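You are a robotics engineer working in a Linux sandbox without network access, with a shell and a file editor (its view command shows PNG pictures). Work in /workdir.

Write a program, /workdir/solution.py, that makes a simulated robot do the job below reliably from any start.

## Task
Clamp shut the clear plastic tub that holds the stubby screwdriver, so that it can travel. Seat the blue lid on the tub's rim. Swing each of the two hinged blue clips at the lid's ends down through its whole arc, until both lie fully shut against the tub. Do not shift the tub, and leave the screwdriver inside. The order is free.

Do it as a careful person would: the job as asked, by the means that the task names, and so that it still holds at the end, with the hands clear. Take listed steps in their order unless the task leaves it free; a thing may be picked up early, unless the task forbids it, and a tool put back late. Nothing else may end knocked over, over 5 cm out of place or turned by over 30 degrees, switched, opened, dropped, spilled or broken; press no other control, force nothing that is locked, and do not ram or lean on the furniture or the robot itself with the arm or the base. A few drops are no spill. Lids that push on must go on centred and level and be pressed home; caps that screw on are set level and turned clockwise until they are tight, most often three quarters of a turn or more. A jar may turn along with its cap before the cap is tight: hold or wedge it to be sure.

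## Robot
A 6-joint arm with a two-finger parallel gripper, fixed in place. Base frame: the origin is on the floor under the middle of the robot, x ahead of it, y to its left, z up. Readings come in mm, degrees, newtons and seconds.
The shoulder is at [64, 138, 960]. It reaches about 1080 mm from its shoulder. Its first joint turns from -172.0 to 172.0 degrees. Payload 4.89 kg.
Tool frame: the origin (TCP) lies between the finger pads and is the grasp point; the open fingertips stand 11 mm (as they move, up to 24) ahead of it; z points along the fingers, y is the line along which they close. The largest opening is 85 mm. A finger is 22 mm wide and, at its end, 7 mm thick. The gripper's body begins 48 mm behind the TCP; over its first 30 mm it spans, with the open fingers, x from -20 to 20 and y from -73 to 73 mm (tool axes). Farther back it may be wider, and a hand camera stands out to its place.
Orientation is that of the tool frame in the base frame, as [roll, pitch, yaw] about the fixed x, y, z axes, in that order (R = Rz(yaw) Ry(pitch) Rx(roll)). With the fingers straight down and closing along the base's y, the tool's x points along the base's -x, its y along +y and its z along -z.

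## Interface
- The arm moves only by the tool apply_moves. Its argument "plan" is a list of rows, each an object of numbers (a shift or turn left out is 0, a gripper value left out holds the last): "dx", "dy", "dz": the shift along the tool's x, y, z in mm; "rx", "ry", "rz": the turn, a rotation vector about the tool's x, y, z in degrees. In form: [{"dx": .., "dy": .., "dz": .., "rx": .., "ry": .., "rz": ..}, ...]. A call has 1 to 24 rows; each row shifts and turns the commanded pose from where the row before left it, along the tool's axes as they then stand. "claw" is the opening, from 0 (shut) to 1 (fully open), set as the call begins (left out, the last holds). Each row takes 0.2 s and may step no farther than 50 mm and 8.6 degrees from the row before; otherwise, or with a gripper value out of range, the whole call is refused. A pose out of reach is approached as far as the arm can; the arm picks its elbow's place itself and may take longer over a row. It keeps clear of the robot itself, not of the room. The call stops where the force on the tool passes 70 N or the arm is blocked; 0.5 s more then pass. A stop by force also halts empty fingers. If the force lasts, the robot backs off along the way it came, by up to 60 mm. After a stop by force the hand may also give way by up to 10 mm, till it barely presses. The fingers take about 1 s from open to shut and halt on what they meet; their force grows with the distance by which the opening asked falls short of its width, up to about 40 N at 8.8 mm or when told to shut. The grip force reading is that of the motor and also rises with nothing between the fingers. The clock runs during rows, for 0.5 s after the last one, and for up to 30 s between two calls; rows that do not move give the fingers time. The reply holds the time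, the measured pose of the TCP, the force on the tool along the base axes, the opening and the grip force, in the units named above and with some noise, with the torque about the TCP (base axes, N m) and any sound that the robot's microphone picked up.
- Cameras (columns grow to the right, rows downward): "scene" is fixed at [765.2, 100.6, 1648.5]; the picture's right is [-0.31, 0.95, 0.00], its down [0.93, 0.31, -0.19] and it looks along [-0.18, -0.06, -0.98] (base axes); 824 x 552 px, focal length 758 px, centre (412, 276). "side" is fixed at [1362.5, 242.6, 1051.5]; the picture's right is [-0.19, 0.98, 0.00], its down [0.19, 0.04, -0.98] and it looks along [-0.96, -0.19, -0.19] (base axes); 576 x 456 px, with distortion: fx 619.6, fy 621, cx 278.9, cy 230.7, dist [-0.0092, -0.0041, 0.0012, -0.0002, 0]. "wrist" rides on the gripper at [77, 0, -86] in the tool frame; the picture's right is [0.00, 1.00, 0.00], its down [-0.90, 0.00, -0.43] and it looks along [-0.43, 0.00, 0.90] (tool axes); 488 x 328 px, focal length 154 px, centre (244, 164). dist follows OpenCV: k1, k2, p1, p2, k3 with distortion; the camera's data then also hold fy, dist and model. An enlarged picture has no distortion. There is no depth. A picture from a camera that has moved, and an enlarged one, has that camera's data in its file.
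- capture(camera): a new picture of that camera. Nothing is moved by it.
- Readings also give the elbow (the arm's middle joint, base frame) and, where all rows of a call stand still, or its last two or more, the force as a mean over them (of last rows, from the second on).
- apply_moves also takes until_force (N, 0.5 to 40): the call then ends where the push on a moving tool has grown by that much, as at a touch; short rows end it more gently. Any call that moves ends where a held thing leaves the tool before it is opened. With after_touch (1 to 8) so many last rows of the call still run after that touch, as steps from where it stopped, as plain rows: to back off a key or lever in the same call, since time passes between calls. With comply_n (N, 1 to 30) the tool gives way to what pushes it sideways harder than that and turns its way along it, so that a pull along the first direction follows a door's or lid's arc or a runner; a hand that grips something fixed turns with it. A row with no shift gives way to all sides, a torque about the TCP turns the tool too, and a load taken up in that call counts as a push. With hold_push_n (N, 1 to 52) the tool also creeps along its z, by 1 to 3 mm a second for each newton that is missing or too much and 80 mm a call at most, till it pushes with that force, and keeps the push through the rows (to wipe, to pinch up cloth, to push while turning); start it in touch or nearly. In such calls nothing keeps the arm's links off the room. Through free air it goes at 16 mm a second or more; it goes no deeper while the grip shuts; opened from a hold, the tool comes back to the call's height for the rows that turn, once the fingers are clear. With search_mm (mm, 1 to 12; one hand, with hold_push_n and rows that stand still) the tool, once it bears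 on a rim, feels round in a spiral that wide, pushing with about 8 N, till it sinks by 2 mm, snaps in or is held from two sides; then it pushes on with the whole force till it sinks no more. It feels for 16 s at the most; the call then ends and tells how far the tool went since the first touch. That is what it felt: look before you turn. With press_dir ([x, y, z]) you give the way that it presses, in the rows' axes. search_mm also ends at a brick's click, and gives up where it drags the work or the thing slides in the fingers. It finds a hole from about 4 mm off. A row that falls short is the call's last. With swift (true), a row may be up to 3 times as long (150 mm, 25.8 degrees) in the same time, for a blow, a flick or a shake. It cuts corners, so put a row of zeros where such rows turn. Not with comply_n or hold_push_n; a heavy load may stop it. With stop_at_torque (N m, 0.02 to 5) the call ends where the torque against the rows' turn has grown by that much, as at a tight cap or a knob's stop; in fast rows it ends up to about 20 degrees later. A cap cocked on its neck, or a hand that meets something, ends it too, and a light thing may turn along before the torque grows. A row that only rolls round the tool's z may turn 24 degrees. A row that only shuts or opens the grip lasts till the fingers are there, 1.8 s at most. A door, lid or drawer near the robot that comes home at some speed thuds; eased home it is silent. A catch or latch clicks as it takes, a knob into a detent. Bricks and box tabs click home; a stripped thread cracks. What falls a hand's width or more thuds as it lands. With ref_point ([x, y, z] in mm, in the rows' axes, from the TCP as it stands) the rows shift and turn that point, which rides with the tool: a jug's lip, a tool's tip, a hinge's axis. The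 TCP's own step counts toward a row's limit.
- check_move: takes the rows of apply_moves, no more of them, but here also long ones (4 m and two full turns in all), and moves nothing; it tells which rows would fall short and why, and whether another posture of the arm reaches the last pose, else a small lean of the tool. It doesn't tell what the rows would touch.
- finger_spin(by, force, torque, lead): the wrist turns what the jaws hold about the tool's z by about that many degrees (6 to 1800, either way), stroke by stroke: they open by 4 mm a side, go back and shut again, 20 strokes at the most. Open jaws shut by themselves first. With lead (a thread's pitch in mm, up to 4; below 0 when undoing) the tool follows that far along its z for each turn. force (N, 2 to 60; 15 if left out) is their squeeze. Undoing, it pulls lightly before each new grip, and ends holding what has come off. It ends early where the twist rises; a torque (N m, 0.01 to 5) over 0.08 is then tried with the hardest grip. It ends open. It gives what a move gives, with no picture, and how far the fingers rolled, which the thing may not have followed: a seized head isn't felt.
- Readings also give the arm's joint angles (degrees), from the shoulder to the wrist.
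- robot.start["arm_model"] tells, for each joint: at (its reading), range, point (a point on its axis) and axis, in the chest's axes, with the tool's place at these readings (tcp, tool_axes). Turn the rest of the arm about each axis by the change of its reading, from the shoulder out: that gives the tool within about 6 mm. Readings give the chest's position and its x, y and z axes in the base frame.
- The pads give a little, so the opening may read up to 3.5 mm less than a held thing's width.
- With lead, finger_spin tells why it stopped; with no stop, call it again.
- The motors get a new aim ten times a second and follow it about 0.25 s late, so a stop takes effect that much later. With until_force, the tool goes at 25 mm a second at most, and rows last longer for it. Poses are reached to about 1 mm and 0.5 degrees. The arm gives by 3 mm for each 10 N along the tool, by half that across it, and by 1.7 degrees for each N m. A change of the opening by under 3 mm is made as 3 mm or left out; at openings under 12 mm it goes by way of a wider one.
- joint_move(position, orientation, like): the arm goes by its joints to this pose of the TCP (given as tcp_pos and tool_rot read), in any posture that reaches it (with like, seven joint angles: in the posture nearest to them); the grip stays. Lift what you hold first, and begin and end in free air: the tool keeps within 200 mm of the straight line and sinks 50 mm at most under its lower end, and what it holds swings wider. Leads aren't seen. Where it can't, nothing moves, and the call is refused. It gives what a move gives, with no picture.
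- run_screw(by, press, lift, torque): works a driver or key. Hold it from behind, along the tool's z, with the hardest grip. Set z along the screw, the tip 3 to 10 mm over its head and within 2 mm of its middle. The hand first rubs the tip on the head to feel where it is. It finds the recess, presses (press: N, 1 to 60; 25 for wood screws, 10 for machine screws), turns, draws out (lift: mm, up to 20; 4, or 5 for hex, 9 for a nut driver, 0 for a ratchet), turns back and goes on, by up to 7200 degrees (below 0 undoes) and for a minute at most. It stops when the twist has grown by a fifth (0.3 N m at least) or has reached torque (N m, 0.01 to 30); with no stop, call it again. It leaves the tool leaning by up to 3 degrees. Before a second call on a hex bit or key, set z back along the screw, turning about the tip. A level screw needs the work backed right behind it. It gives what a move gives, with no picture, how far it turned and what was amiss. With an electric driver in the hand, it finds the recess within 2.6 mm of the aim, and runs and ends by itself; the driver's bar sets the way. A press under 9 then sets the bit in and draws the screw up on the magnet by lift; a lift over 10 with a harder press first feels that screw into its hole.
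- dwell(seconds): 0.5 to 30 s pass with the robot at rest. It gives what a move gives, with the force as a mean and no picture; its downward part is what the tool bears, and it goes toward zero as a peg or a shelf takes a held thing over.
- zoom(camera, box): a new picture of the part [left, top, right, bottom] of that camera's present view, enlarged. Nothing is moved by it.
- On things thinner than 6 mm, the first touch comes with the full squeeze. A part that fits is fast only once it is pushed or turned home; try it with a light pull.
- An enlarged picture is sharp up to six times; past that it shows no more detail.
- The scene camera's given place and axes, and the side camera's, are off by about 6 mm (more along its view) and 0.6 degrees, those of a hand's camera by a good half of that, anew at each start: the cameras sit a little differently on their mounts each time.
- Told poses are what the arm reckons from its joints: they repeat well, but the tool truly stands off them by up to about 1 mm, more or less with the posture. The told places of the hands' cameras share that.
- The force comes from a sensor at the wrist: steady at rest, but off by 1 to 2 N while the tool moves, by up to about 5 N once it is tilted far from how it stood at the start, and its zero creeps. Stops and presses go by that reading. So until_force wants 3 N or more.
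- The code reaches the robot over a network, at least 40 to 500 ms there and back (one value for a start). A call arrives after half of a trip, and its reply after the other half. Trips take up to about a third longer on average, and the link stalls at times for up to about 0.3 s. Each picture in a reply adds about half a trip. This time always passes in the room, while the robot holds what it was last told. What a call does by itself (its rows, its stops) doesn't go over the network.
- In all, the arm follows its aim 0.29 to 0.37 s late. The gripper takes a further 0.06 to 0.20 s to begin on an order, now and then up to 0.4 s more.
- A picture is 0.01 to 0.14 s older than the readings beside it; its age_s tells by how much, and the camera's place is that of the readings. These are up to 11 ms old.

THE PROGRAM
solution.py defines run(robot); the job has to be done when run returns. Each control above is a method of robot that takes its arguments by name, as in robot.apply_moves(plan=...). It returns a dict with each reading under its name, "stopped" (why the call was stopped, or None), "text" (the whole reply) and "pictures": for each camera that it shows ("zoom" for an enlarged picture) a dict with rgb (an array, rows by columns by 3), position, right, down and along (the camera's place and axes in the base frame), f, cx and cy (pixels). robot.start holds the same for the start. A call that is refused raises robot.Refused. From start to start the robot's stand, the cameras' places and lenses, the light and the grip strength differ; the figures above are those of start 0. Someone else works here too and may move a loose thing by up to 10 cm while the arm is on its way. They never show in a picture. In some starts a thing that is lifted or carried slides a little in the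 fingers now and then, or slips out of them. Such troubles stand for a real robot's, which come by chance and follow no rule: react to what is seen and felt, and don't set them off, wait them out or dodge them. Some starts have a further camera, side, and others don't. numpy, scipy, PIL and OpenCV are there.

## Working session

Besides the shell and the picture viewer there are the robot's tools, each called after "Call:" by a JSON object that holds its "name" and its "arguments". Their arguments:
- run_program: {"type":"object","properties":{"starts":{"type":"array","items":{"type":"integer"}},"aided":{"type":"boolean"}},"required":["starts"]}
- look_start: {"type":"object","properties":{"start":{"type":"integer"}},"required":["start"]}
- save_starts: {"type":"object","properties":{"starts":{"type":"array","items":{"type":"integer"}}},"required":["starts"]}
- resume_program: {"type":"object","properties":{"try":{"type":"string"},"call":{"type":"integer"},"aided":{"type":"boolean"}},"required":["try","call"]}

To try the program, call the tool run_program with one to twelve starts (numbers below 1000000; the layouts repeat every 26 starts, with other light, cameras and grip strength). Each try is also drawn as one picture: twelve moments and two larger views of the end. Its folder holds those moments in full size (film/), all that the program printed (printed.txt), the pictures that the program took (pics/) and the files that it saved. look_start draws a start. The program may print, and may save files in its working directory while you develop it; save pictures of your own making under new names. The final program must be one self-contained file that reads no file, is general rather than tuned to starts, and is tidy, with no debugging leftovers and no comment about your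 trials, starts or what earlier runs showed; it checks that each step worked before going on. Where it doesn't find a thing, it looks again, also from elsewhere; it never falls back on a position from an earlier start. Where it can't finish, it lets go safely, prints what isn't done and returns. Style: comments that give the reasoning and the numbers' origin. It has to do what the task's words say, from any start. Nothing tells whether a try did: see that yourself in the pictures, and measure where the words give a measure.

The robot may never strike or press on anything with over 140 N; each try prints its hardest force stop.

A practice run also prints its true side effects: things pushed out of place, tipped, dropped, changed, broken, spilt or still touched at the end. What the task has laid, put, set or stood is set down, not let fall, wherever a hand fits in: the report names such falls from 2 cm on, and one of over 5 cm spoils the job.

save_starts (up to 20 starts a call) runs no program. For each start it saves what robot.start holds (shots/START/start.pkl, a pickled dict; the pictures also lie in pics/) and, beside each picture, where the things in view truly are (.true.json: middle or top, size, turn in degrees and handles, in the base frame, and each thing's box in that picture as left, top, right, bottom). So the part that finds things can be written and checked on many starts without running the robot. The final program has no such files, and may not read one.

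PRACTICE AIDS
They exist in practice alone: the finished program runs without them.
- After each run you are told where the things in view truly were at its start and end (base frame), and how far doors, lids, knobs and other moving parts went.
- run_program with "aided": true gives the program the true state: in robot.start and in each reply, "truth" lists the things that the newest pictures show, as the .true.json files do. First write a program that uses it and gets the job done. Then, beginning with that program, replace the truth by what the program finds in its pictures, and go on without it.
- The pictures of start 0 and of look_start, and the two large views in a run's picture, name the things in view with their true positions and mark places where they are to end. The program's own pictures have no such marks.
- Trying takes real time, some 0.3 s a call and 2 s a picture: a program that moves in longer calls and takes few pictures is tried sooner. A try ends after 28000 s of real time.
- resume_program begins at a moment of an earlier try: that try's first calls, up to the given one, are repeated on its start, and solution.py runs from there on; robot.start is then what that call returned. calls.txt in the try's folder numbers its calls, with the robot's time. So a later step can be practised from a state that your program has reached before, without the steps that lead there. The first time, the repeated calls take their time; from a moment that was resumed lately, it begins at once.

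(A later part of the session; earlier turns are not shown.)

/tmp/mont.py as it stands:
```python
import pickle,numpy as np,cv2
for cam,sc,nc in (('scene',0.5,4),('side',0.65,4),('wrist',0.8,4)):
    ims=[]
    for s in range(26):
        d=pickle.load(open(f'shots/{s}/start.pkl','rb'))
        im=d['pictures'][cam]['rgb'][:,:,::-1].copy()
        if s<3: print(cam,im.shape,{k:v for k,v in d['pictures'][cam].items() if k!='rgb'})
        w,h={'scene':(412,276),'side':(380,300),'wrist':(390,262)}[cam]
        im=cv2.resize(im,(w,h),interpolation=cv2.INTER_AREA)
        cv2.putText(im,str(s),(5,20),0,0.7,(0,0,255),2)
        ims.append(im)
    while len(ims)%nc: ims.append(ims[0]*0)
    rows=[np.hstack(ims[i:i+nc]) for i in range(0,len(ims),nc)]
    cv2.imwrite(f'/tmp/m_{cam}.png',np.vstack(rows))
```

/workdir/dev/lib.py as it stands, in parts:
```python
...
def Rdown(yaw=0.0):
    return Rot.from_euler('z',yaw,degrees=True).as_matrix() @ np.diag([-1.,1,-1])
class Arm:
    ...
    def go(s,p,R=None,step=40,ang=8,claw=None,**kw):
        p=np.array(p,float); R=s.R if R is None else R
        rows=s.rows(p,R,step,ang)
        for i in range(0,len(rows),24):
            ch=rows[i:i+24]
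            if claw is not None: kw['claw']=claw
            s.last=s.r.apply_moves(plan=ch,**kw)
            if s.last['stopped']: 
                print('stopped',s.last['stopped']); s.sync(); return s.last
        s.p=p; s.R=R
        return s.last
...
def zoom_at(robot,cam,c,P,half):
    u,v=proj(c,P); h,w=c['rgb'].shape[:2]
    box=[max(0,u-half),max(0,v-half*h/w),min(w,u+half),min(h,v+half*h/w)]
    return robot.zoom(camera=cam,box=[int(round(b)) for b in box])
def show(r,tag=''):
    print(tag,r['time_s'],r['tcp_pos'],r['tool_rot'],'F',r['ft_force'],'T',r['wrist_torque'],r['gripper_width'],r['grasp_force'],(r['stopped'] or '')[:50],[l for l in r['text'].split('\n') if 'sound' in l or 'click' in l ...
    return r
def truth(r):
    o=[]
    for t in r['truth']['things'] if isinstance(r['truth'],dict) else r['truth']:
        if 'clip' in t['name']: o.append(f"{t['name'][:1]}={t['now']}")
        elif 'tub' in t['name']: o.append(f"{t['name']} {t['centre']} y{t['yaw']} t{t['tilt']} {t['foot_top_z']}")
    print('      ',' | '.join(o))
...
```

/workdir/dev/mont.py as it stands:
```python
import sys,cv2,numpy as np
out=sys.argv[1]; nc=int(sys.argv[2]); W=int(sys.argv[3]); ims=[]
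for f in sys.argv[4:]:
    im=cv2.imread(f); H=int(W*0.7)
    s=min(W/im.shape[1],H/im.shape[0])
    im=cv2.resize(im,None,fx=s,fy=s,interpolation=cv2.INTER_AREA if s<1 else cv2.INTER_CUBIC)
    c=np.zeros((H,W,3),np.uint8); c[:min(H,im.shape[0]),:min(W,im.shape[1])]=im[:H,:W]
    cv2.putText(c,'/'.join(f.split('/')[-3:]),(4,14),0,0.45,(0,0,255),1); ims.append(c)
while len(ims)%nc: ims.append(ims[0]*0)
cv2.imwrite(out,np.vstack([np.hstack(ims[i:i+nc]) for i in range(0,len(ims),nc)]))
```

```bash
cd /workdir; head -20 runs/006_start0/printed.txt | cut -c1-230; cat runs/006_start0/calls.txt | tr '\n' ';'; ls runs/006_start0/pics/*.png; python3 dev/mont.py /tmp/a.png 3 560 $(ls runs/006_start0/pics/*.png | tail -n +4)
```

```text
 3.2 [740.4, -97.2, 850.9] [179.9, -0.2, 90.0] F [-0.4, 0.3, -0.1] T [-0.07, -0.05, 0.03] 59.0 0.0  []
 5.0 [740.6, -97.5, 785.1] [179.8, -0.1, 90.1] F [0.1, 0.0, -0.3] T [0.0, -0.03, 0.04] 59.0 0.1  []
 7.3 [740.6, -97.4, 785.1] [179.8, -0.1, 90.1] F [-0.2, -0.1, 0.0] T [0.01, -0.09, 0.03] 43.9 38.8  []
 9.9 [740.2, -97.1, 865.4] [179.8, 0.0, 90.1] F [-0.1, -0.4, -0.9] T [0.0, -0.01, 0.02] 43.9 38.3  []
 13.3 [769.9, 152.0, 865.3] [179.8, 0.0, 90.1] F [0.4, -1.0, -0.9] T [0.11, 0.03, 0.01] 43.9 39.0  []
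       spares tub [770.0, 250.0, 790.0] y-90.0 t0 [760.0, 820.0] | r=98.1 | l=100.0 | tub lid [770.0, 249.0, 841.0] y-90.0 t2 [835.0, 847.0] | stubby screwdriver [770.0, 250.0, 778.0] y-90.0 t0 [762.0, 795.0]
 14.9 [769.7, 152.2, 852.7] [179.8, 0.0, 90.1] F [0.1, -0.1, -0.8] T [-0.04, -0.01, 0.03] 43.9 39.3  []
       spares tub [770.0, 250.0, 790.0] y-90.0 t0 [760.0, 820.0] | r=98.1 | l=100.0 | tub lid [770.0, 249.0, 828.0] y-90.0 t2 [822.0, 835.0] | stubby screwdriver [770.0, 250.0, 778.0] y-90.0 t0 [762.0, 795.0]
       spares tub [770.0, 250.0, 790.0] y-90.0 t0 [760.0, 820.0] | r=98.1 | l=100.0 | tub lid [770.0, 249.0, 828.0] y-90.0 t2 [822.0, 835.0] | stubby screwdriver [770.0, 250.0, 778.0] y-90.0 t0 [762.0, 795.0]
stopped stopped in row 15: the force on the tool changed by as much as was asked; the commanded pose now lies on the row's line, as far along as the tool got
 18.8 [769.3, 152.2, 840.8] [179.8, -0.1, 90.1] F [0.3, -0.3, 0.3] T [0.04, -0.01, 0.04] 43.9 39.2 stopped in row 15: the force on the tool changed b []
       spares tub [770.0, 250.0, 790.0] y-90.0 t0 [760.0, 820.0] | r=99.9 | l=100.0 | tub lid [770.0, 249.0, 819.0] y-90.0 t0 [816.0, 823.0] | stubby screwdriver [770.0, 250.0, 778.0] y-90.0 t0 [762.0, 795.0]
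 21.1 [769.3, 152.2, 840.8] [179.8, -0.1, 90.1] F [0.1, -0.6, 0.0] T [0.07, 0.01, 0.03] 60.1 0.2  ['heard: snap']
 22.3 [770.7, 152.4, 879.8] [179.8, -0.1, 90.1] F [-0.1, 0.0, -0.8] T [-0.01, -0.02, -0.01] 60.1 0.1  []
       spares tub [770.0, 250.0, 790.0] y-90.0 t0 [760.0, 820.0] | r=99.9 | l=100.0 | tub lid [770.0, 249.0, 819.0] y-90.0 t0 [816.0, 823.0] | stubby screwdriver [770.0, 250.0, 778.0] y-90.0 t0 [762.0, 795.0]
       spares tub [770.0, 250.0, 790.0] y-90.0 t0 [760.0, 820.0] | r=99.9 | l=100.0 | tub lid [770.0, 249.0, 819.0] y-90.0 t0 [816.0, 823.0] | stubby screwdriver [770.0, 250.0, 778.0] y-90.0 t0 [762.0, 795.0]
       spares tub [770.0, 250.0, 790.0] y-90.0 t0 [760.0, 820.0] | r=99.9 | l=100.0 | tub lid [770.0, 249.0, 819.0] y-90.0 t0 [816.0, 823.0] | stubby screwdriver [770.0, 250.0, 778.0] y-90.0 t0 [762.0, 795.0]
 24.5 [770.5, 250.4, 880.1] [179.9, 0.0, 90.0] F [0.4, -0.4, -0.5] T [0.05, 0.02, 0.03] 0.0 30.3  []
stopped stopped in row 19: the force on the tool changed by as much as was asked; the commanded pose now lies on the row's line, as far along as the tool got
 28.9 [770.5, 250.8, 846.6] [179.8, -0.1, 90.0] F [0.2, -0.6, 0.5] T [0.07, 0.02, 0.03] 0.0 29.8 stopped in row 19: the force on the tool changed b []
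1 3.2 s apply_moves;2 5.0 s apply_moves;3 7.3 s apply_moves;4 9.9 s apply_moves;5 13.3 s apply_moves;6 13.4 s zoom;7 13.5 s capture;8 14.9 s apply_moves;9 15.0 s zoom;10 15.2 s zoom;11 18.8 s apply_moves;12 18.9 s zoom;13 21.1 s apply_moves;14 22.3 s apply_moves;15 22.4 s zoom;16 22.5 s zoom;17 22.7 s zoom;18 24.5 s apply_moves;19 28.9 s apply_moves;20 29.0 s zoom;21 31.4 s apply_moves;22 31.5 s zoom;23 32.6 s dwell;24 33.8 s apply_moves;25 33.9 s zoom;26 34.1 s zoom;runs/006_start0/pics/000_scene.png
runs/006_start0/pics/000_side.png
runs/006_start0/pics/000_wrist.png
runs/006_start0/pics/008_zoom.png
runs/006_start0/pics/009_wrist.png
runs/006_start0/pics/011_zoom.png
runs/006_start0/pics/012_zoom.png
runs/006_start0/pics/015_zoom.png
runs/006_start0/pics/018_zoom.png
runs/006_start0/pics/019_zoom.png
runs/006_start0/pics/020_zoom.png
runs/006_start0/pics/024_zoom.png
runs/006_start0/pics/027_zoom.png
runs/006_start0/pics/030_zoom.png
runs/006_start0/pics/031_zoom.png
```

View /tmp/a.png

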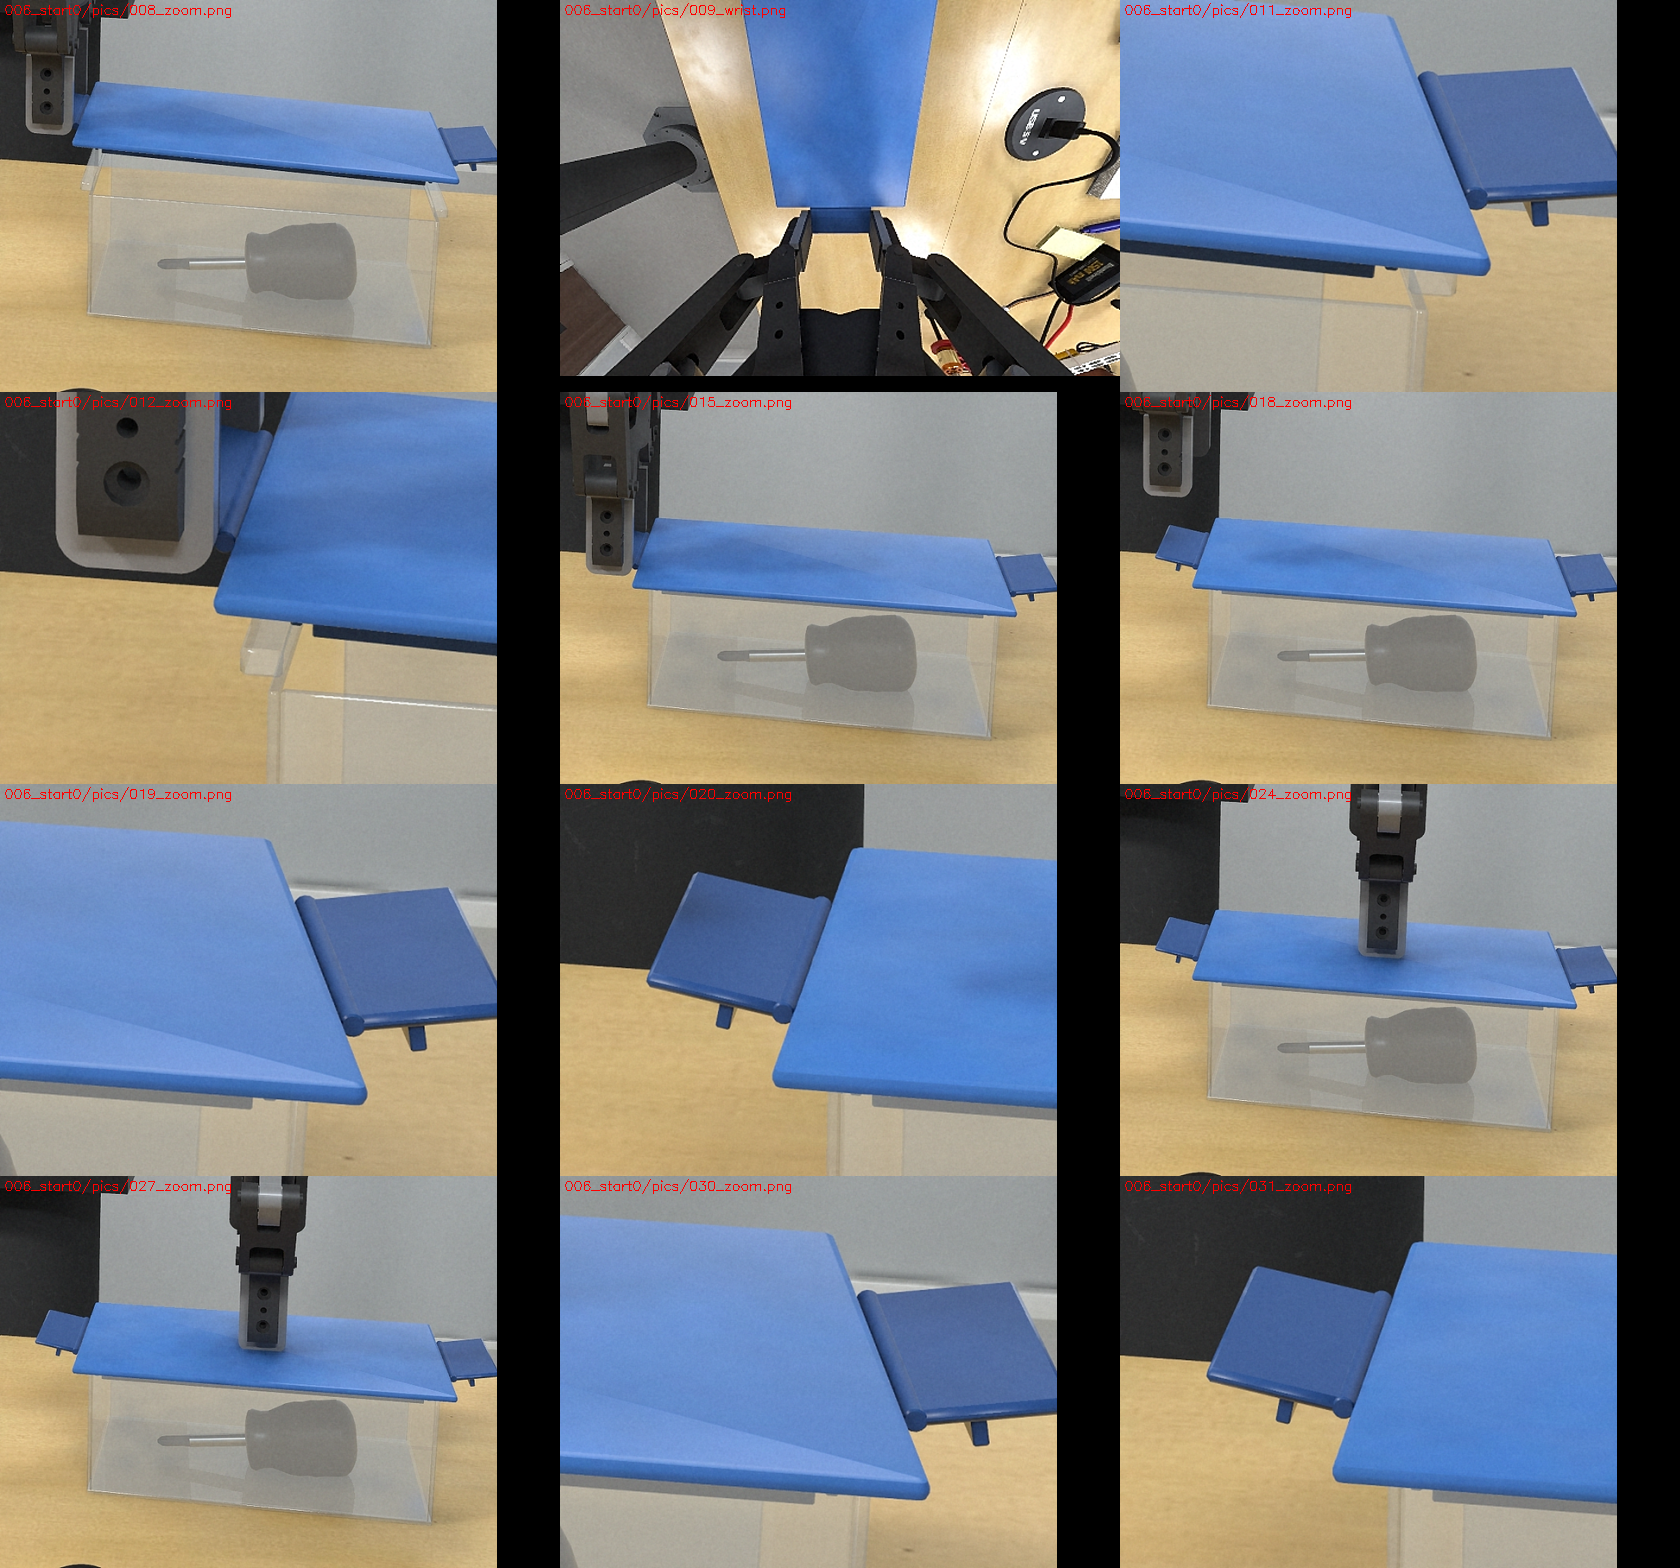

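```bash
cd /workdir; cat > dev/e4.py <<'E'
SIDE=dict(position=np.array([1362.5,  242.6, 1051.5]), right=np.array([-0.1902,  0.9817,  0.    ]), down=np.array([ 0.1855,  0.0359, -0.982 ]), along=np.array([-0.9641, -0.1868, -0.1889]), f=619.6, cx=278.9, cy=230.7,rgb=np.zeros((456,576,3)))
def run(robot):
    a=Arm(robot)
    def tr(P=[770,250,810],h=120):
        truth(zoom_at(robot,'side',SIDE,P,h))
    hy,hz=250-85.5,821.5
    # corner circle centre of the finger: radius 4, 7 from axis, 20 below tcp
    def tcp(ang,r=14):
        t=np.radians(ang)
        u=np.array([-np.sin(t),-np.cos(t)]); n=np.array([-np.cos(t),np.sin(t)])
        c=np.array([hy,hz])+r*u+(4+1)*n
        return [770.5,c[0]-7,c[1]+20]
    show(a.go([770,140,870],Rdown(-90)))
    show(a.go(tcp(115),step=10))
    for ang in (100,95,90,80,70,60,50,40,30,20,10,5,0):
        a.go(tcp(ang),step=2)
        show(robot.apply_moves(plan=Z*3),ang)
        tr([770,190,815],60)
    show(a.go(a.p+[0,-10,0],step=5))
    tr([770,190,815],60)
    show(a.go(a.p+[0,0,50],step=20))
    tr()
E
cat dev/lib.py dev/e4.py > solution.py
```

```text
(no output)
```

Call:
{"name": "resume_program", "arguments": {"try": "006_start0", "call": 24, "aided": true}}

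```text
start 0: the program ran to its end; ended at 73 s after 45 calls; force stops 0; side effects: none; picture: runs/007_start0/film.png
truly, at the start (base frame, mm): spares tub middle [770.0, 250.0, 790.0], turned -90.0 degrees; right lid clip middle [740.0, -95.0, 767.0], turned to 99.9 degrees (shut 0.0, open 100.0); left lid clip middle [740.0, 95.0, 767.0], turned to 99.9 degrees (shut 0.0, open 100.0); tub lid middle [740.0, 0.0, 763.0], turned -90.0 degrees; stubby screwdriver middle [770.0, 250.0, 778.0], turned -90.0 degrees; third propeller nut middle [928.0, -106.0, 869.0], turned -90.0 degrees; third motor middle [928.0, -106.0, 834.0], turned to 0.0 degrees (shut 0.0, open 360.0)
truly, at the end (base frame, mm): spares tub middle [771.0, 250.0, 790.0], turned -90.0 degrees; right lid clip middle [771.0, 165.0, 812.0], turned to 0.0 degrees (shut 0.0, open 100.0); left lid clip middle [770.0, 345.0, 823.0], turned to 100.0 degrees (shut 0.0, open 100.0); tub lid middle [770.0, 250.0, 819.0], turned -90.0 degrees; stubby screwdriver middle [771.0, 250.0, 778.0], turned -90.0 degrees; usb supply plug middle [980.0, 210.0, 783.0], turned -90.0 degrees; third propeller nut middle [928.0, -106.0, 869.0], turned -90.0 degrees; third motor middle [928.0, -106.0, 834.0], turned to 0.0 degrees (shut 0.0, open 360.0); cell checker middle [1025.0, 325.0, 770.0], turned -78.0 degrees; yellow note pad middle [1091.0, 54.0, 763.0], turned 73.0 degrees; black battery lead middle [1084.0, -81.0, 803.0]; black balance wire middle [1086.0, -63.0, 765.0]; red battery lead middle [1090.0, -80.0, 809.0]; black flight battery middle [1131.0, 7.0, 777.0], turned -113.0 degrees; yellow balance wire middle [1090.0, -66.0, 765.0]; red balance wire middle [1093.0, -67.0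, 765.0]
truly, parts that move: right lid clip turns from 0 (shut) to 100 (open) degrees: 99.9 at the start, -0 to 100 on the way, 0 at the end; left lid clip turns from 0 (shut) to 100 (open) degrees: 99.9 at the start, 99.9 to 100 on the way, 100 at the end; third motor turns from 0 (shut) to 360 (open) degrees: 0 at the start, 0 to 0 on the way, 0 at the end; fourth motor turns from 0 (shut) to 360 (open) degrees: 0 at the start, 0 to 0 on the way, 0 at the end; notebook cover turns from 0 (shut) to 180 (open) degrees: -0 at the start, -0 to -0 on the way, -0 at the end; top drawer unit drawer slides from 0 (shut) to 455 (open) mm: 0 at the start, 0 to 0 on the way, 0 at the end
.0, 795.0]
40 57.3 [770.7, 144.9, 834.9] [-179.7, 0.0, 90.0] F [0.6, -0.6, -0.2] T [0.06, 0.08, 0.05] 0.0 30.2  []
       spares tub [771.0, 250.0, 790.0] y-90.0 t0 [760.0, 820.0] | r=32.1 | l=100.0 | tub lid [770.0, 249.0, 819.0] y-90.0 t0 [816.0, 823.0] | stubby screwdriver [771.0, 250.0, 778.0] y-90.0 t0 [762.0, 795.0]
30 60.0 [770.9, 147.0, 832.4] [-179.7, 0.0, 90.0] F [0.2, -0.3, -0.3] T [0.03, 0.01, 0.04] 0.0 30.7  []
       spares tub [771.0, 250.0, 790.0] y-90.0 t0 [760.0, 820.0] | r=0.2 | l=100.0 | tub lid [770.0, 249.0, 819.0] y-90.0 t0 [816.0, 823.0] | stubby screwdriver [771.0, 250.0, 778.0] y-90.0 t0 [762.0, 795.0]
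20 62.7 [770.3, 148.3, 830.8] [-179.7, 0.0, 90.0] F [0.3, 0.0, -0.3] T [0.01, 0.02, 0.05] 0.0 30.2  []
       spares tub [771.0, 250.0, 790.0] y-90.0 t0 [760.0, 820.0] | r=0.2 | l=100.0 | tub lid [770.0, 249.0, 819.0] y-90.0 t0 [816.0, 823.0] | stubby screwdriver [771.0, 250.0, 778.0] y-90.0 t0 [762.0, 795.0]
10 65.4 [770.6, 150.5, 828.9] [-179.7, 0.0, 90.0] F [0.4, -0.1, -0.3] T [0.01, 0.04, 0.04] 0.0 29.7  []
       spares tub [771.0, 250.0, 790.0] y-90.0 t0 [760.0, 820.0] | r=0.2 | l=100.0 | tub lid [770.0, 249.0, 819.0] y-90.0 t0 [816.0, 823.0] | stubby screwdriver [771.0, 250.0, 778.0] y-90.0 t0 [762.0, 795.0]
5 67.9 [771.1, 151.6, 829.0] [-179.7, 0.1, 90.0] F [0.1, -0.8, -0.5] T [0.06, 0.0, 0.03] 0.0 29.8  []
       spares tub [771.0, 250.0, 790.0] y-90.0 t0 [760.0, 820.0] | r=-0.0 | l=100.0 | tub lid [770.0, 249.0, 819.0] y-90.0 t0 [816.0, 823.0] | stubby screwdriver [771.0, 250.0, 778.0] y-90.0 t0 [762.0, 795.0]
0 70.4 [770.9, 152.4, 828.1] [-179.7, 0.1, 90.0] F [-0.1, -1.4, 0.0] T [0.1, -0.02, 0.04] 0.0 30.1  []
       spares tub [771.0, 250.0, 790.0] y-90.0 t0 [760.0, 820.0] | r=-0.0 | l=100.0 | tub lid [770.0, 250.0, 819.0] y-90.0 t0 [816.0, 823.0] | stubby screwdriver [771.0, 250.0, 778.0] y-90.0 t0 [762.0, 795.0]
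 71.7 [770.6, 143.6, 827.8] [-179.7, 0.0, 90.0] F [0.5, -0.2, -0.7] T [0.03, 0.08, 0.03] 0.0 30.2  []
       spares tub [771.0, 250.0, 790.0] y-90.0 t0 [760.0, 820.0] | r=0.0 | l=100.0 | tub lid [770.0, 250.0, 819.0] y-90.0 t0 [816.0, 823.0] | stubby screwdriver [771.0, 250.0, 778.0] y-90.0 t0 [762.0, 795.0]
 73.3 [771.1, 143.5, 877.8] [-179.8, 0.0, 90.0] F [0.3, 0.1, -0.8] T [0.0, 0.05, 0.02] 0.0 29.3  []
       spares tub [771.0, 250.0, 790.0] y-90.0 t0 [760.0, 820.0] | r=0.0 | l=100.0 | tub lid [770.0, 250.0, 819.0] y-90.0 t0 [816.0, 823.0] | stubby screwdriver [771.0, 250.0, 778.0] y-90.0 t0 [762.0, 795.0]
```

```bash
cd /workdir; cat runs/007_start0/printed.txt | sed 's/| stubby.*//; s/spares//' | cut -c1-200;  python3 dev/mont.py /tmp/a.png 4 420 $(ls runs/007_start0/pics/*zoom.png | tail -n 15)
```

```text
 35.2 [769.9, 140.5, 870.7] [-179.7, -0.1, 90.0] F [-0.2, -0.6, -0.3] T [0.07, -0.03, 0.03] 0.0 29.7  []
 36.4 [770.8, 147.4, 852.3] [-179.7, 0.1, 90.0] F [-0.1, -0.5, -0.1] T [0.08, -0.03, 0.02] 0.0 30.0  []
100 38.9 [770.5, 145.4, 849.4] [-179.7, 0.0, 90.0] F [0.1, 0.0, 0.3] T [0.01, 0.0, 0.03] 0.0 29.9  []
        tub [771.0, 250.0, 790.0] y-90.0 t0 [760.0, 820.0] | r=99.9 | l=100.0 | tub lid [770.0, 250.0, 819.0] y-90.0 t0 [816.0, 823.0] 
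95 41.4 [770.5, 144.6, 848.9] [-179.7, 0.0, 90.0] F [0.1, 0.0, 1.4] T [0.1, -0.02, 0.04] 0.0 29.8  []
        tub [771.0, 250.0, 790.0] y-90.0 t0 [760.0, 820.0] | r=98.6 | l=100.0 | tub lid [770.0, 250.0, 819.0] y-90.0 t0 [816.0, 823.0] 
90 43.9 [770.6, 144.5, 848.3] [-179.8, 0.1, 90.0] F [-0.2, -0.2, 3.1] T [0.02, -0.02, 0.05] 0.0 30.2  []
        tub [771.0, 250.0, 790.0] y-90.0 t0 [760.0, 820.0] | r=96.4 | l=100.0 | tub lid [771.0, 249.0, 819.0] y-90.0 t0 [816.0, 823.0] 
80 46.6 [771.2, 143.6, 846.0] [-179.8, -0.1, 90.0] F [-0.5, 0.6, 3.0] T [0.11, -0.01, 0.05] 0.0 30.0  []
        tub [771.0, 250.0, 790.0] y-90.0 t0 [760.0, 820.0] | r=89.5 | l=100.0 | tub lid [770.0, 249.0, 819.0] y-90.0 t0 [816.0, 823.0] 
70 49.3 [770.9, 143.8, 842.1] [-179.7, 0.0, 90.0] F [0.3, -0.4, -0.5] T [0.05, 0.03, 0.04] 0.0 29.7  []
        tub [771.0, 250.0, 790.0] y-90.0 t0 [760.0, 820.0] | r=63.0 | l=100.0 | tub lid [770.0, 249.0, 819.0] y-90.0 t0 [816.0, 823.0] 
60 52.0 [771.1, 143.6, 839.4] [-179.7, 0.0, 90.0] F [0.1, -0.5, 0.1] T [0.05, 0.02, 0.05] 0.0 29.7  []
        tub [771.0, 250.0, 790.0] y-90.0 t0 [760.0, 820.0] | r=51.9 | l=100.0 | tub lid [770.0, 249.0, 819.0] y-90.0 t0 [816.0, 823.0] 
50 54.6 [771.1, 143.7, 837.4] [-179.7, 0.0, 90.0] F [0.3, -0.4, 0.5] T [0.06, 0.04, 0.04] 0.0 29.8  []
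        tub [771.0, 250.0, 790.0] y-90.0 t0 [760.0, 820.0] | r=44.5 | l=100.0 | tub lid [770.0, 249.0, 819.0] y-90.0 t0 [816.0, 823.0] 
40 57.3 [770.7, 144.9, 834.9] [-179.7, 0.0, 90.0] F [0.6, -0.6, -0.2] T [0.06, 0.08, 0.05] 0.0 30.2  []
        tub [771.0, 250.0, 790.0] y-90.0 t0 [760.0, 820.0] | r=32.1 | l=100.0 | tub lid [770.0, 249.0, 819.0] y-90.0 t0 [816.0, 823.0] 
30 60.0 [770.9, 147.0, 832.4] [-179.7, 0.0, 90.0] F [0.2, -0.3, -0.3] T [0.03, 0.01, 0.04] 0.0 30.7  []
        tub [771.0, 250.0, 790.0] y-90.0 t0 [760.0, 820.0] | r=0.2 | l=100.0 | tub lid [770.0, 249.0, 819.0] y-90.0 t0 [816.0, 823.0] 
20 62.7 [770.3, 148.3, 830.8] [-179.7, 0.0, 90.0] F [0.3, 0.0, -0.3] T [0.01, 0.02, 0.05] 0.0 30.2  []
        tub [771.0, 250.0, 790.0] y-90.0 t0 [760.0, 820.0] | r=0.2 | l=100.0 | tub lid [770.0, 249.0, 819.0] y-90.0 t0 [816.0, 823.0] 
10 65.4 [770.6, 150.5, 828.9] [-179.7, 0.0, 90.0] F [0.4, -0.1, -0.3] T [0.01, 0.04, 0.04] 0.0 29.7  []
        tub [771.0, 250.0, 790.0] y-90.0 t0 [760.0, 820.0] | r=0.2 | l=100.0 | tub lid [770.0, 249.0, 819.0] y-90.0 t0 [816.0, 823.0] 
5 67.9 [771.1, 151.6, 829.0] [-179.7, 0.1, 90.0] F [0.1, -0.8, -0.5] T [0.06, 0.0, 0.03] 0.0 29.8  []
        tub [771.0, 250.0, 790.0] y-90.0 t0 [760.0, 820.0] | r=-0.0 | l=100.0 | tub lid [770.0, 249.0, 819.0] y-90.0 t0 [816.0, 823.0] 
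0 70.4 [770.9, 152.4, 828.1] [-179.7, 0.1, 90.0] F [-0.1, -1.4, 0.0] T [0.1, -0.02, 0.04] 0.0 30.1  []
        tub [771.0, 250.0, 790.0] y-90.0 t0 [760.0, 820.0] | r=-0.0 | l=100.0 | tub lid [770.0, 250.0, 819.0] y-90.0 t0 [816.0, 823.0] 
 71.7 [770.6, 143.6, 827.8] [-179.7, 0.0, 90.0] F [0.5, -0.2, -0.7] T [0.03, 0.08, 0.03] 0.0 30.2  []
        tub [771.0, 250.0, 790.0] y-90.0 t0 [760.0, 820.0] | r=0.0 | l=100.0 | tub lid [770.0, 250.0, 819.0] y-90.0 t0 [816.0, 823.0] 
 73.3 [771.1, 143.5, 877.8] [-179.8, 0.0, 90.0] F [0.3, 0.1, -0.8] T [0.0, 0.05, 0.02] 0.0 29.3  []
        tub [771.0, 250.0, 790.0] y-90.0 t0 [760.0, 820.0] | r=0.0 | l=100.0 | tub lid [770.0, 250.0, 819.0] y-90.0 t0 [816.0, 823.0] 
```

View /tmp/a.png

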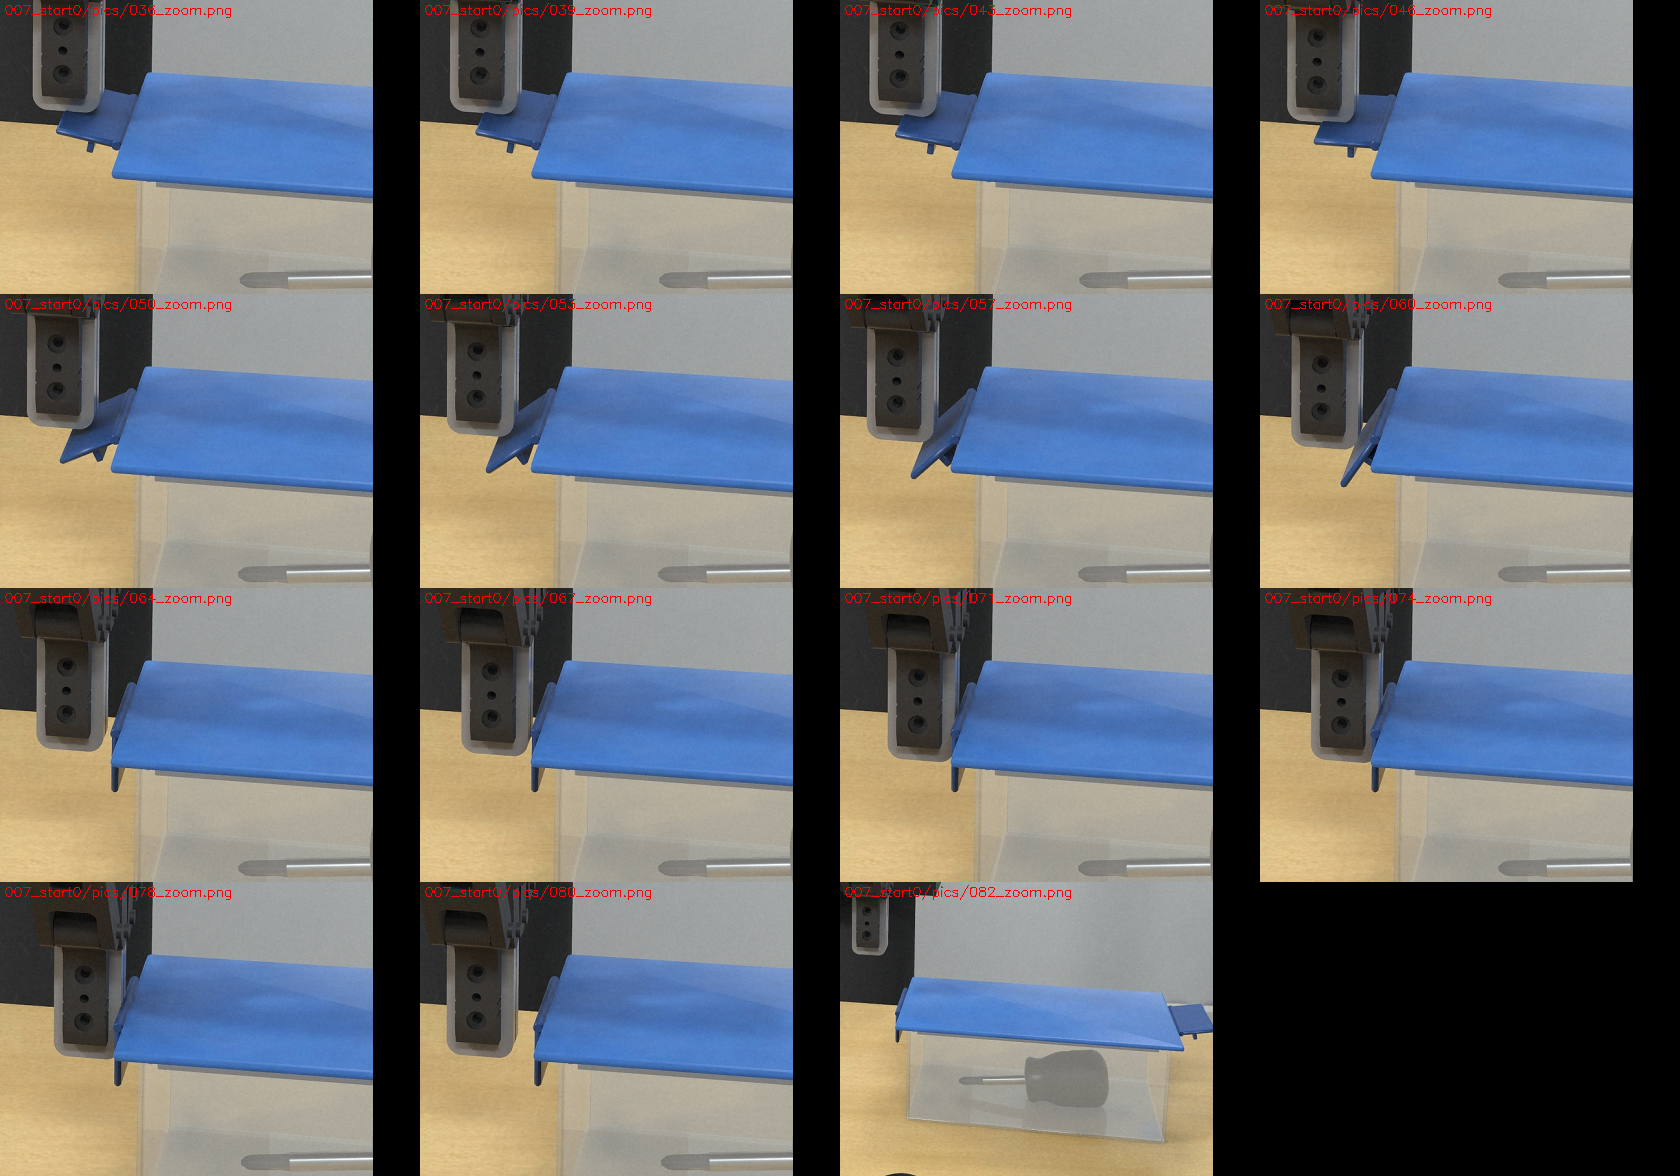

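```bash
cd /workdir; cat > dev/e5.py <<'E'
SIDE=dict(position=np.array([1362.5,  242.6, 1051.5]), right=np.array([-0.1902,  0.9817,  0.    ]), down=np.array([ 0.1855,  0.0359, -0.982 ]), along=np.array([-0.9641, -0.1868, -0.1889]), f=619.6, cx=278.9, cy=230.7,rgb=np.zeros((456,576,3)))
def run(robot):
    a=Arm(robot)
    def tr(P=[770,250,810],h=120):
        truth(zoom_at(robot,'side',SIDE,P,h))
    for dx,dy in ((5,0),(0,5),(0,-5),(3.5,0),(0,3.5),(0,-3.5),(2.5,0),(0,2.5),(0,-2.5),(1.8,0),(1.2,0)):
        a.go([770+dx,153+dy,856],step=5)
        r=show(a.go([770+dx,153+dy,838],step=2,until_force=3),(dx,dy))
        r=show(robot.dwell(seconds=1))
        tr()
        if r['tcp_pos'][2]<842.5: break
        a.go(a.p+[0,0,10],step=5)
E
sed -i "s/print('stopped',s.last\['stopped'\]); //; s/elif 'tub' in t\['name'\]:/elif t['name'] in ('spares tub','tub lid'):/; s/(r\['stopped'\] or '')\[:50\]/(r['stopped'] or '')[:18]/" dev/lib.py
cat dev/lib.py dev/e5.py > solution.py
python3 - <<'E'
import pickle,numpy as np
from scipy.spatial.transform import Rotation as Rot
for s in range(26):
    d=pickle.load(open(f'shots/{s}/start.pkl','rb')); c=d['pictures']['wrist']
    R=Rot.from_euler('xyz',d['tool_rot'],degrees=True).as_matrix()
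    if s%3==0: print(s,c['rgb'].shape,c['f'],c.get('dist'),(R.T@(c['position']-d['tcp_pos'])).round(1),(R.T@c['along']).round(3),d['pictures']['scene']['f'],d['pictures']['scene'].get('dist'))
E
```

```text
0 (328, 488, 3) 154.0 None [ 77.4   0.3 -85.6] [-0.432  0.     0.902] 758.3 None
3 (328, 488, 3) 154.0 None [ 76.8  -0.6 -85.6] [-0.429 -0.002  0.903] 758.3 None
6 (328, 488, 3) 154.0 None [ 76.2  -0.2 -85.6] [-0.432  0.001  0.902] 640.7 None
9 (328, 488, 3) 154.0 None [ 77.1  -0.1 -85.9] [-0.43   0.002  0.903] 709.2 None
12 (328, 488, 3) 154.0 None [ 76.3  -0.5 -85.8] [-0.43  -0.     0.903] 758.3 None
15 (328, 488, 3) 154.0 None [ 77.    0.3 -86.1] [-0.43  -0.001  0.903] 673.3 None
18 (328, 488, 3) 154.0 None [ 77.4  -0.1 -86.2] [-0.431 -0.003  0.902] 698.0 None
21 (328, 488, 3) 154.0 None [ 77.5   0.2 -86. ] [-0.431 -0.001  0.902] 758.3 None
24 (328, 488, 3) 154.0 None [ 76.8   0.  -85.9] [-0.43   0.001  0.903] 700.2 None
```

Call:
{"name": "resume_program", "arguments": {"try": "006_start0", "call": 8, "aided": true}}

```text
start 0: the program ran to its end; ended at 27 s after 9 calls; force stops 0; side effects: tub clip right is still touched; picture: runs/008_start0/film.png
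truly, at the start (base frame, mm): spares tub middle [770.0, 250.0, 790.0], turned -90.0 degrees; right lid clip middle [740.0, -95.0, 767.0], turned to 99.9 degrees (shut 0.0, open 100.0); left lid clip middle [740.0, 95.0, 767.0], turned to 99.9 degrees (shut 0.0, open 100.0); tub lid middle [740.0, 0.0, 763.0], turned -90.0 degrees; stubby screwdriver middle [770.0, 250.0, 778.0], turned -90.0 degrees; third propeller nut middle [928.0, -106.0, 869.0], turned -90.0 degrees; third motor middle [928.0, -106.0, 834.0], turned to 0.0 degrees (shut 0.0, open 360.0)
truly, at the end (base frame, mm): spares tub middle [770.0, 250.0, 790.0], turned -90.0 degrees; right lid clip middle [770.0, 161.0, 823.0], turned to 100.0 degrees (shut 0.0, open 100.0); left lid clip middle [769.0, 351.0, 827.0], turned to 100.0 degrees (shut 0.0, open 100.0); tub lid middle [770.0, 256.0, 822.0], turned -90.0 degrees; stubby screwdriver middle [770.0, 250.0, 778.0], turned -90.0 degrees; usb supply plug middle [980.0, 210.0, 783.0], turned -90.0 degrees; third motor middle [928.0, -106.0, 834.0], turned to 0.0 degrees (shut 0.0, open 360.0); third propeller nut middle [928.0, -106.0, 869.0], turned -90.0 degrees; yellow note pad middle [1091.0, 54.0, 763.0], turned 73.0 degrees; black balance wire middle [1086.0, -63.0, 765.0]; blue balance wire middle [1088.0, -65.0, 765.0]; black flight battery middle [1131.0, 7.0, 777.0], turned -113.0 degrees; black battery lead middle [1084.0, -81.0, 803.0]; blue pen middle [1159.0, 99.0, 765.0], turned -163.0 degrees; yellow balance wire middle [1090.0, -66.0, 765.0]; red battery lead middle [1090.0, -80.0, 809.0]
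truly, parts that move: right lid clip turns from 0 (shut) to 100 (open) degrees: 99.9 at the start, 98.1 to 100 on the way, 100 at the end; left lid clip turns from 0 (shut) to 100 (open) degrees: 99.9 at the start, 99.9 to 100 on the way, 100 at the end; third motor turns from 0 (shut) to 360 (open) degrees: 0 at the start, 0 to 0 on the way, 0 at the end; fourth motor turns from 0 (shut) to 360 (open) degrees: 0 at the start, 0 to 0 on the way, 0 at the end; notebook cover turns from 0 (shut) to 180 (open) degrees: -0 at the start, -0 to -0 on the way, -0 at the end; top drawer unit drawer slides from 0 (shut) to 455 (open) mm: 0 at the start, 0 to 0 on the way, 0 at the end
(5, 0) 18.3 [775.3, 153.0, 844.9] [179.7, -0.1, 90.1] F [-0.6, -0.3, 0.6] T [0.04, -0.14, 0.04] 43.9 38.8 stopped in row 8:  []
 19.9 [775.3, 153.0, 844.9] [179.8, -0.1, 90.1] F [-0.5, 0.0, 0.3] T [-0.01, -0.12, 0.03] 43.9 38.3  []
       spares tub [770.0, 250.0, 790.0] y-90.0 t0 [760.0, 820.0] | r=99.9 | l=100.0 | tub lid [775.0, 250.0, 823.0] y-90.0 t0 [820.0, 827.0]
(0, 5) 25.2 [770.0, 158.1, 840.9] [179.8, -0.7, 90.1] F [0.6, 0.3, 1.0] T [0.19, 0.13, 0.03] 43.9 38.9 stopped in row 9:  []
 26.8 [769.7, 158.5, 841.5] [-180.0, -0.4, 90.1] F [0.4, 0.0, 1.1] T [0.27, -0.06, 0.03] 43.9 38.1  []
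       spares tub [770.0, 250.0, 790.0] y-90.0 t0 [760.0, 820.0] | r=100.0 | l=100.0 | tub lid [770.0, 256.0, 822.0] y-90.0 t1 [817.0, 827.0]
```

```bash
cd /workdir; python3 - <<'E'
s=open('dev/e5.py').read()
s=s.replace("((5,0),(0,5),(0,-5),(3.5,0),(0,3.5),(0,-3.5),(2.5,0),(0,2.5),(0,-2.5),(1.8,0),(1.2,0))","((0,-4),(3.5,0),(0,3),(0,-3),(2.5,0),(0,2),(0,-2),(1.8,0),(1.2,0))").replace("153+","152.3+")
s=s.replace("        if r['tcp_pos'][2]<842.5: break\n","        if 'snap' in r['text']+a.last['text']: break\n").replace("a.go(a.p+[0,0,10],step=5)","r=a.go(a.p+[0,0,10],step=2,until_force=4)\n        if r['stopped']: show(r,'stuck'); break")
open('dev/e5.py','w').write(s)
E
cat dev/lib.py dev/e5.py > solution.py
```

```text
(no output)
```

Call:
{"name": "resume_program", "arguments": {"try": "006_start0", "call": 8, "aided": true}}

```text
start 0: the program ran to its end; ended at 77 s after 45 calls; force stops 0; side effects: tub clip right is still touched; picture: runs/009_start0/film.png
truly, at the start (base frame, mm): spares tub middle [770.0, 250.0, 790.0], turned -90.0 degrees; right lid clip middle [740.0, -95.0, 767.0], turned to 99.9 degrees (shut 0.0, open 100.0); left lid clip middle [740.0, 95.0, 767.0], turned to 99.9 degrees (shut 0.0, open 100.0); tub lid middle [740.0, 0.0, 763.0], turned -90.0 degrees; stubby screwdriver middle [770.0, 250.0, 778.0], turned -90.0 degrees; third propeller nut middle [928.0, -106.0, 869.0], turned -90.0 degrees; third motor middle [928.0, -106.0, 834.0], turned to 0.0 degrees (shut 0.0, open 360.0)
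truly, at the end (base frame, mm): spares tub middle [770.0, 250.0, 790.0], turned -90.0 degrees; right lid clip middle [771.0, 155.0, 836.0], turned to 98.1 degrees (shut 0.0, open 100.0); left lid clip middle [770.0, 345.0, 832.0], turned to 100.0 degrees (shut 0.0, open 100.0); tub lid middle [770.0, 250.0, 831.0], turned -90.0 degrees; stubby screwdriver middle [770.0, 250.0, 778.0], turned -90.0 degrees; usb supply plug middle [980.0, 210.0, 783.0], turned -90.0 degrees; third propeller nut middle [928.0, -106.0, 869.0], turned -90.0 degrees; third motor middle [928.0, -106.0, 834.0], turned to 0.0 degrees (shut 0.0, open 360.0); yellow note pad middle [1091.0, 54.0, 763.0], turned 73.0 degrees; black balance wire middle [1086.0, -63.0, 765.0]; black battery lead middle [1084.0, -81.0, 803.0]; blue balance wire middle [1088.0, -65.0, 765.0]; black flight battery middle [1131.0, 7.0, 777.0], turned -113.0 degrees; red battery lead middle [1090.0, -80.0, 809.0]; yellow balance wire middle [1090.0, -66.0, 765.0]; blue pen middle [1159.0, 99.0, 765.0], turned -163.0 degrees
truly, parts that move: right lid clip turns from 0 (shut) to 100 (open) degrees: 99.9 at the start, 98 to 100 on the way, 98.1 at the end; left lid clip turns from 0 (shut) to 100 (open) degrees: 99.9 at the start, 99.9 to 100 on the way, 100 at the end; third motor turns from 0 (shut) to 360 (open) degrees: 0 at the start, 0 to 0 on the way, 0 at the end
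0.0] 43.9 38.6 stopped in row 8:  []
 33.8 [769.3, 155.5, 844.8] [179.8, -0.1, 90.0] F [0.1, -0.1, 0.0] T [0.03, -0.04, 0.01] 43.9 38.7  []
       spares tub [770.0, 250.0, 790.0] y-90.0 t0 [760.0, 820.0] | r=99.9 | l=100.0 | tub lid [769.0, 253.0, 823.0] y-90.0 t0 [820.0, 827.0]
(0, -3) 39.2 [769.6, 149.5, 844.9] [179.8, -0.1, 90.1] F [0.8, 0.2, 1.3] T [0.01, 0.04, 0.04] 43.9 38.8 stopped in row 9:  []
 40.8 [769.5, 149.5, 845.0] [179.8, -0.1, 90.1] F [0.5, -0.2, 0.9] T [0.05, 0.04, 0.04] 43.9 39.3  []
       spares tub [770.0, 250.0, 790.0] y-90.0 t0 [760.0, 820.0] | r=99.2 | l=100.0 | tub lid [769.0, 247.0, 823.0] y-90.0 t1 [818.0, 827.0]
(2.5, 0) 46.0 [773.4, 152.3, 844.9] [179.7, -0.1, 90.1] F [0.0, 0.1, 0.9] T [-0.03, -0.05, 0.03] 43.9 39.2 stopped in row 9:  []
 47.6 [773.4, 152.4, 844.9] [179.7, -0.1, 90.1] F [0.0, -0.2, 0.6] T [0.01, -0.07, 0.03] 43.9 39.0  []
       spares tub [770.0, 250.0, 790.0] y-90.0 t0 [760.0, 820.0] | r=99.9 | l=100.0 | tub lid [773.0, 250.0, 823.0] y-90.0 t0 [820.0, 827.0]
(0, 2) 53.2 [769.4, 154.2, 840.7] [179.8, -0.6, 90.1] F [0.7, -0.5, 1.0] T [0.28, 0.13, 0.02] 43.9 39.0 stopped in row 9:  []
 54.8 [769.4, 154.1, 841.2] [180.0, -0.4, 90.1] F [0.5, -0.2, 0.6] T [0.3, 0.0, 0.03] 43.9 38.8  []
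       spares tub [770.0, 250.0, 790.0] y-90.0 t0 [760.0, 820.0] | r=100.0 | l=100.0 | tub lid [769.0, 252.0, 822.0] y-90.0 t1 [816.0, 827.0]
(0, -2) 60.1 [770.5, 150.4, 844.9] [180.0, 0.0, 90.1] F [0.4, 0.2, 0.8] T [0.01, -0.03, 0.03] 43.9 39.1 stopped in row 8:  []
 61.7 [770.5, 150.4, 845.0] [180.0, 0.1, 90.1] F [0.3, -0.2, 0.1] T [0.04, -0.01, 0.04] 43.9 39.2  []
       spares tub [770.0, 250.0, 790.0] y-90.0 t0 [760.0, 820.0] | r=98.9 | l=100.0 | tub lid [770.0, 248.0, 823.0] y-90.0 t0 [819.0, 827.0]
(1.8, 0) 66.9 [771.6, 152.1, 844.9] [180.0, 0.1, 90.1] F [0.9, -0.3, 0.7] T [0.06, 0.08, 0.04] 43.9 38.7 stopped in row 9:  []
 68.5 [771.6, 152.1, 844.9] [180.0, 0.1, 90.1] F [1.1, -0.3, 0.8] T [0.06, 0.09, 0.04] 43.9 39.0  []
       spares tub [770.0, 250.0, 790.0] y-90.0 t0 [760.0, 820.0] | r=99.2 | l=100.0 | tub lid [771.0, 249.0, 824.0] y-90.0 t0 [820.0, 827.0]
(1.2, 0) 73.5 [771.4, 152.9, 844.9] [180.0, 0.1, 90.1] F [0.2, -0.5, 0.7] T [0.09, -0.01, 0.05] 43.9 39.0 stopped in row 8:  []
 75.1 [771.4, 152.8, 844.9] [180.0, 0.1, 90.1] F [0.5, -0.1, 0.6] T [0.03, -0.01, 0.03] 43.9 39.1  []
       spares tub [770.0, 250.0, 790.0] y-90.0 t0 [760.0, 820.0] | r=99.3 | l=100.0 | tub lid [771.0, 250.0, 824.0] y-90.0 t0 [820.0, 827.0]
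```

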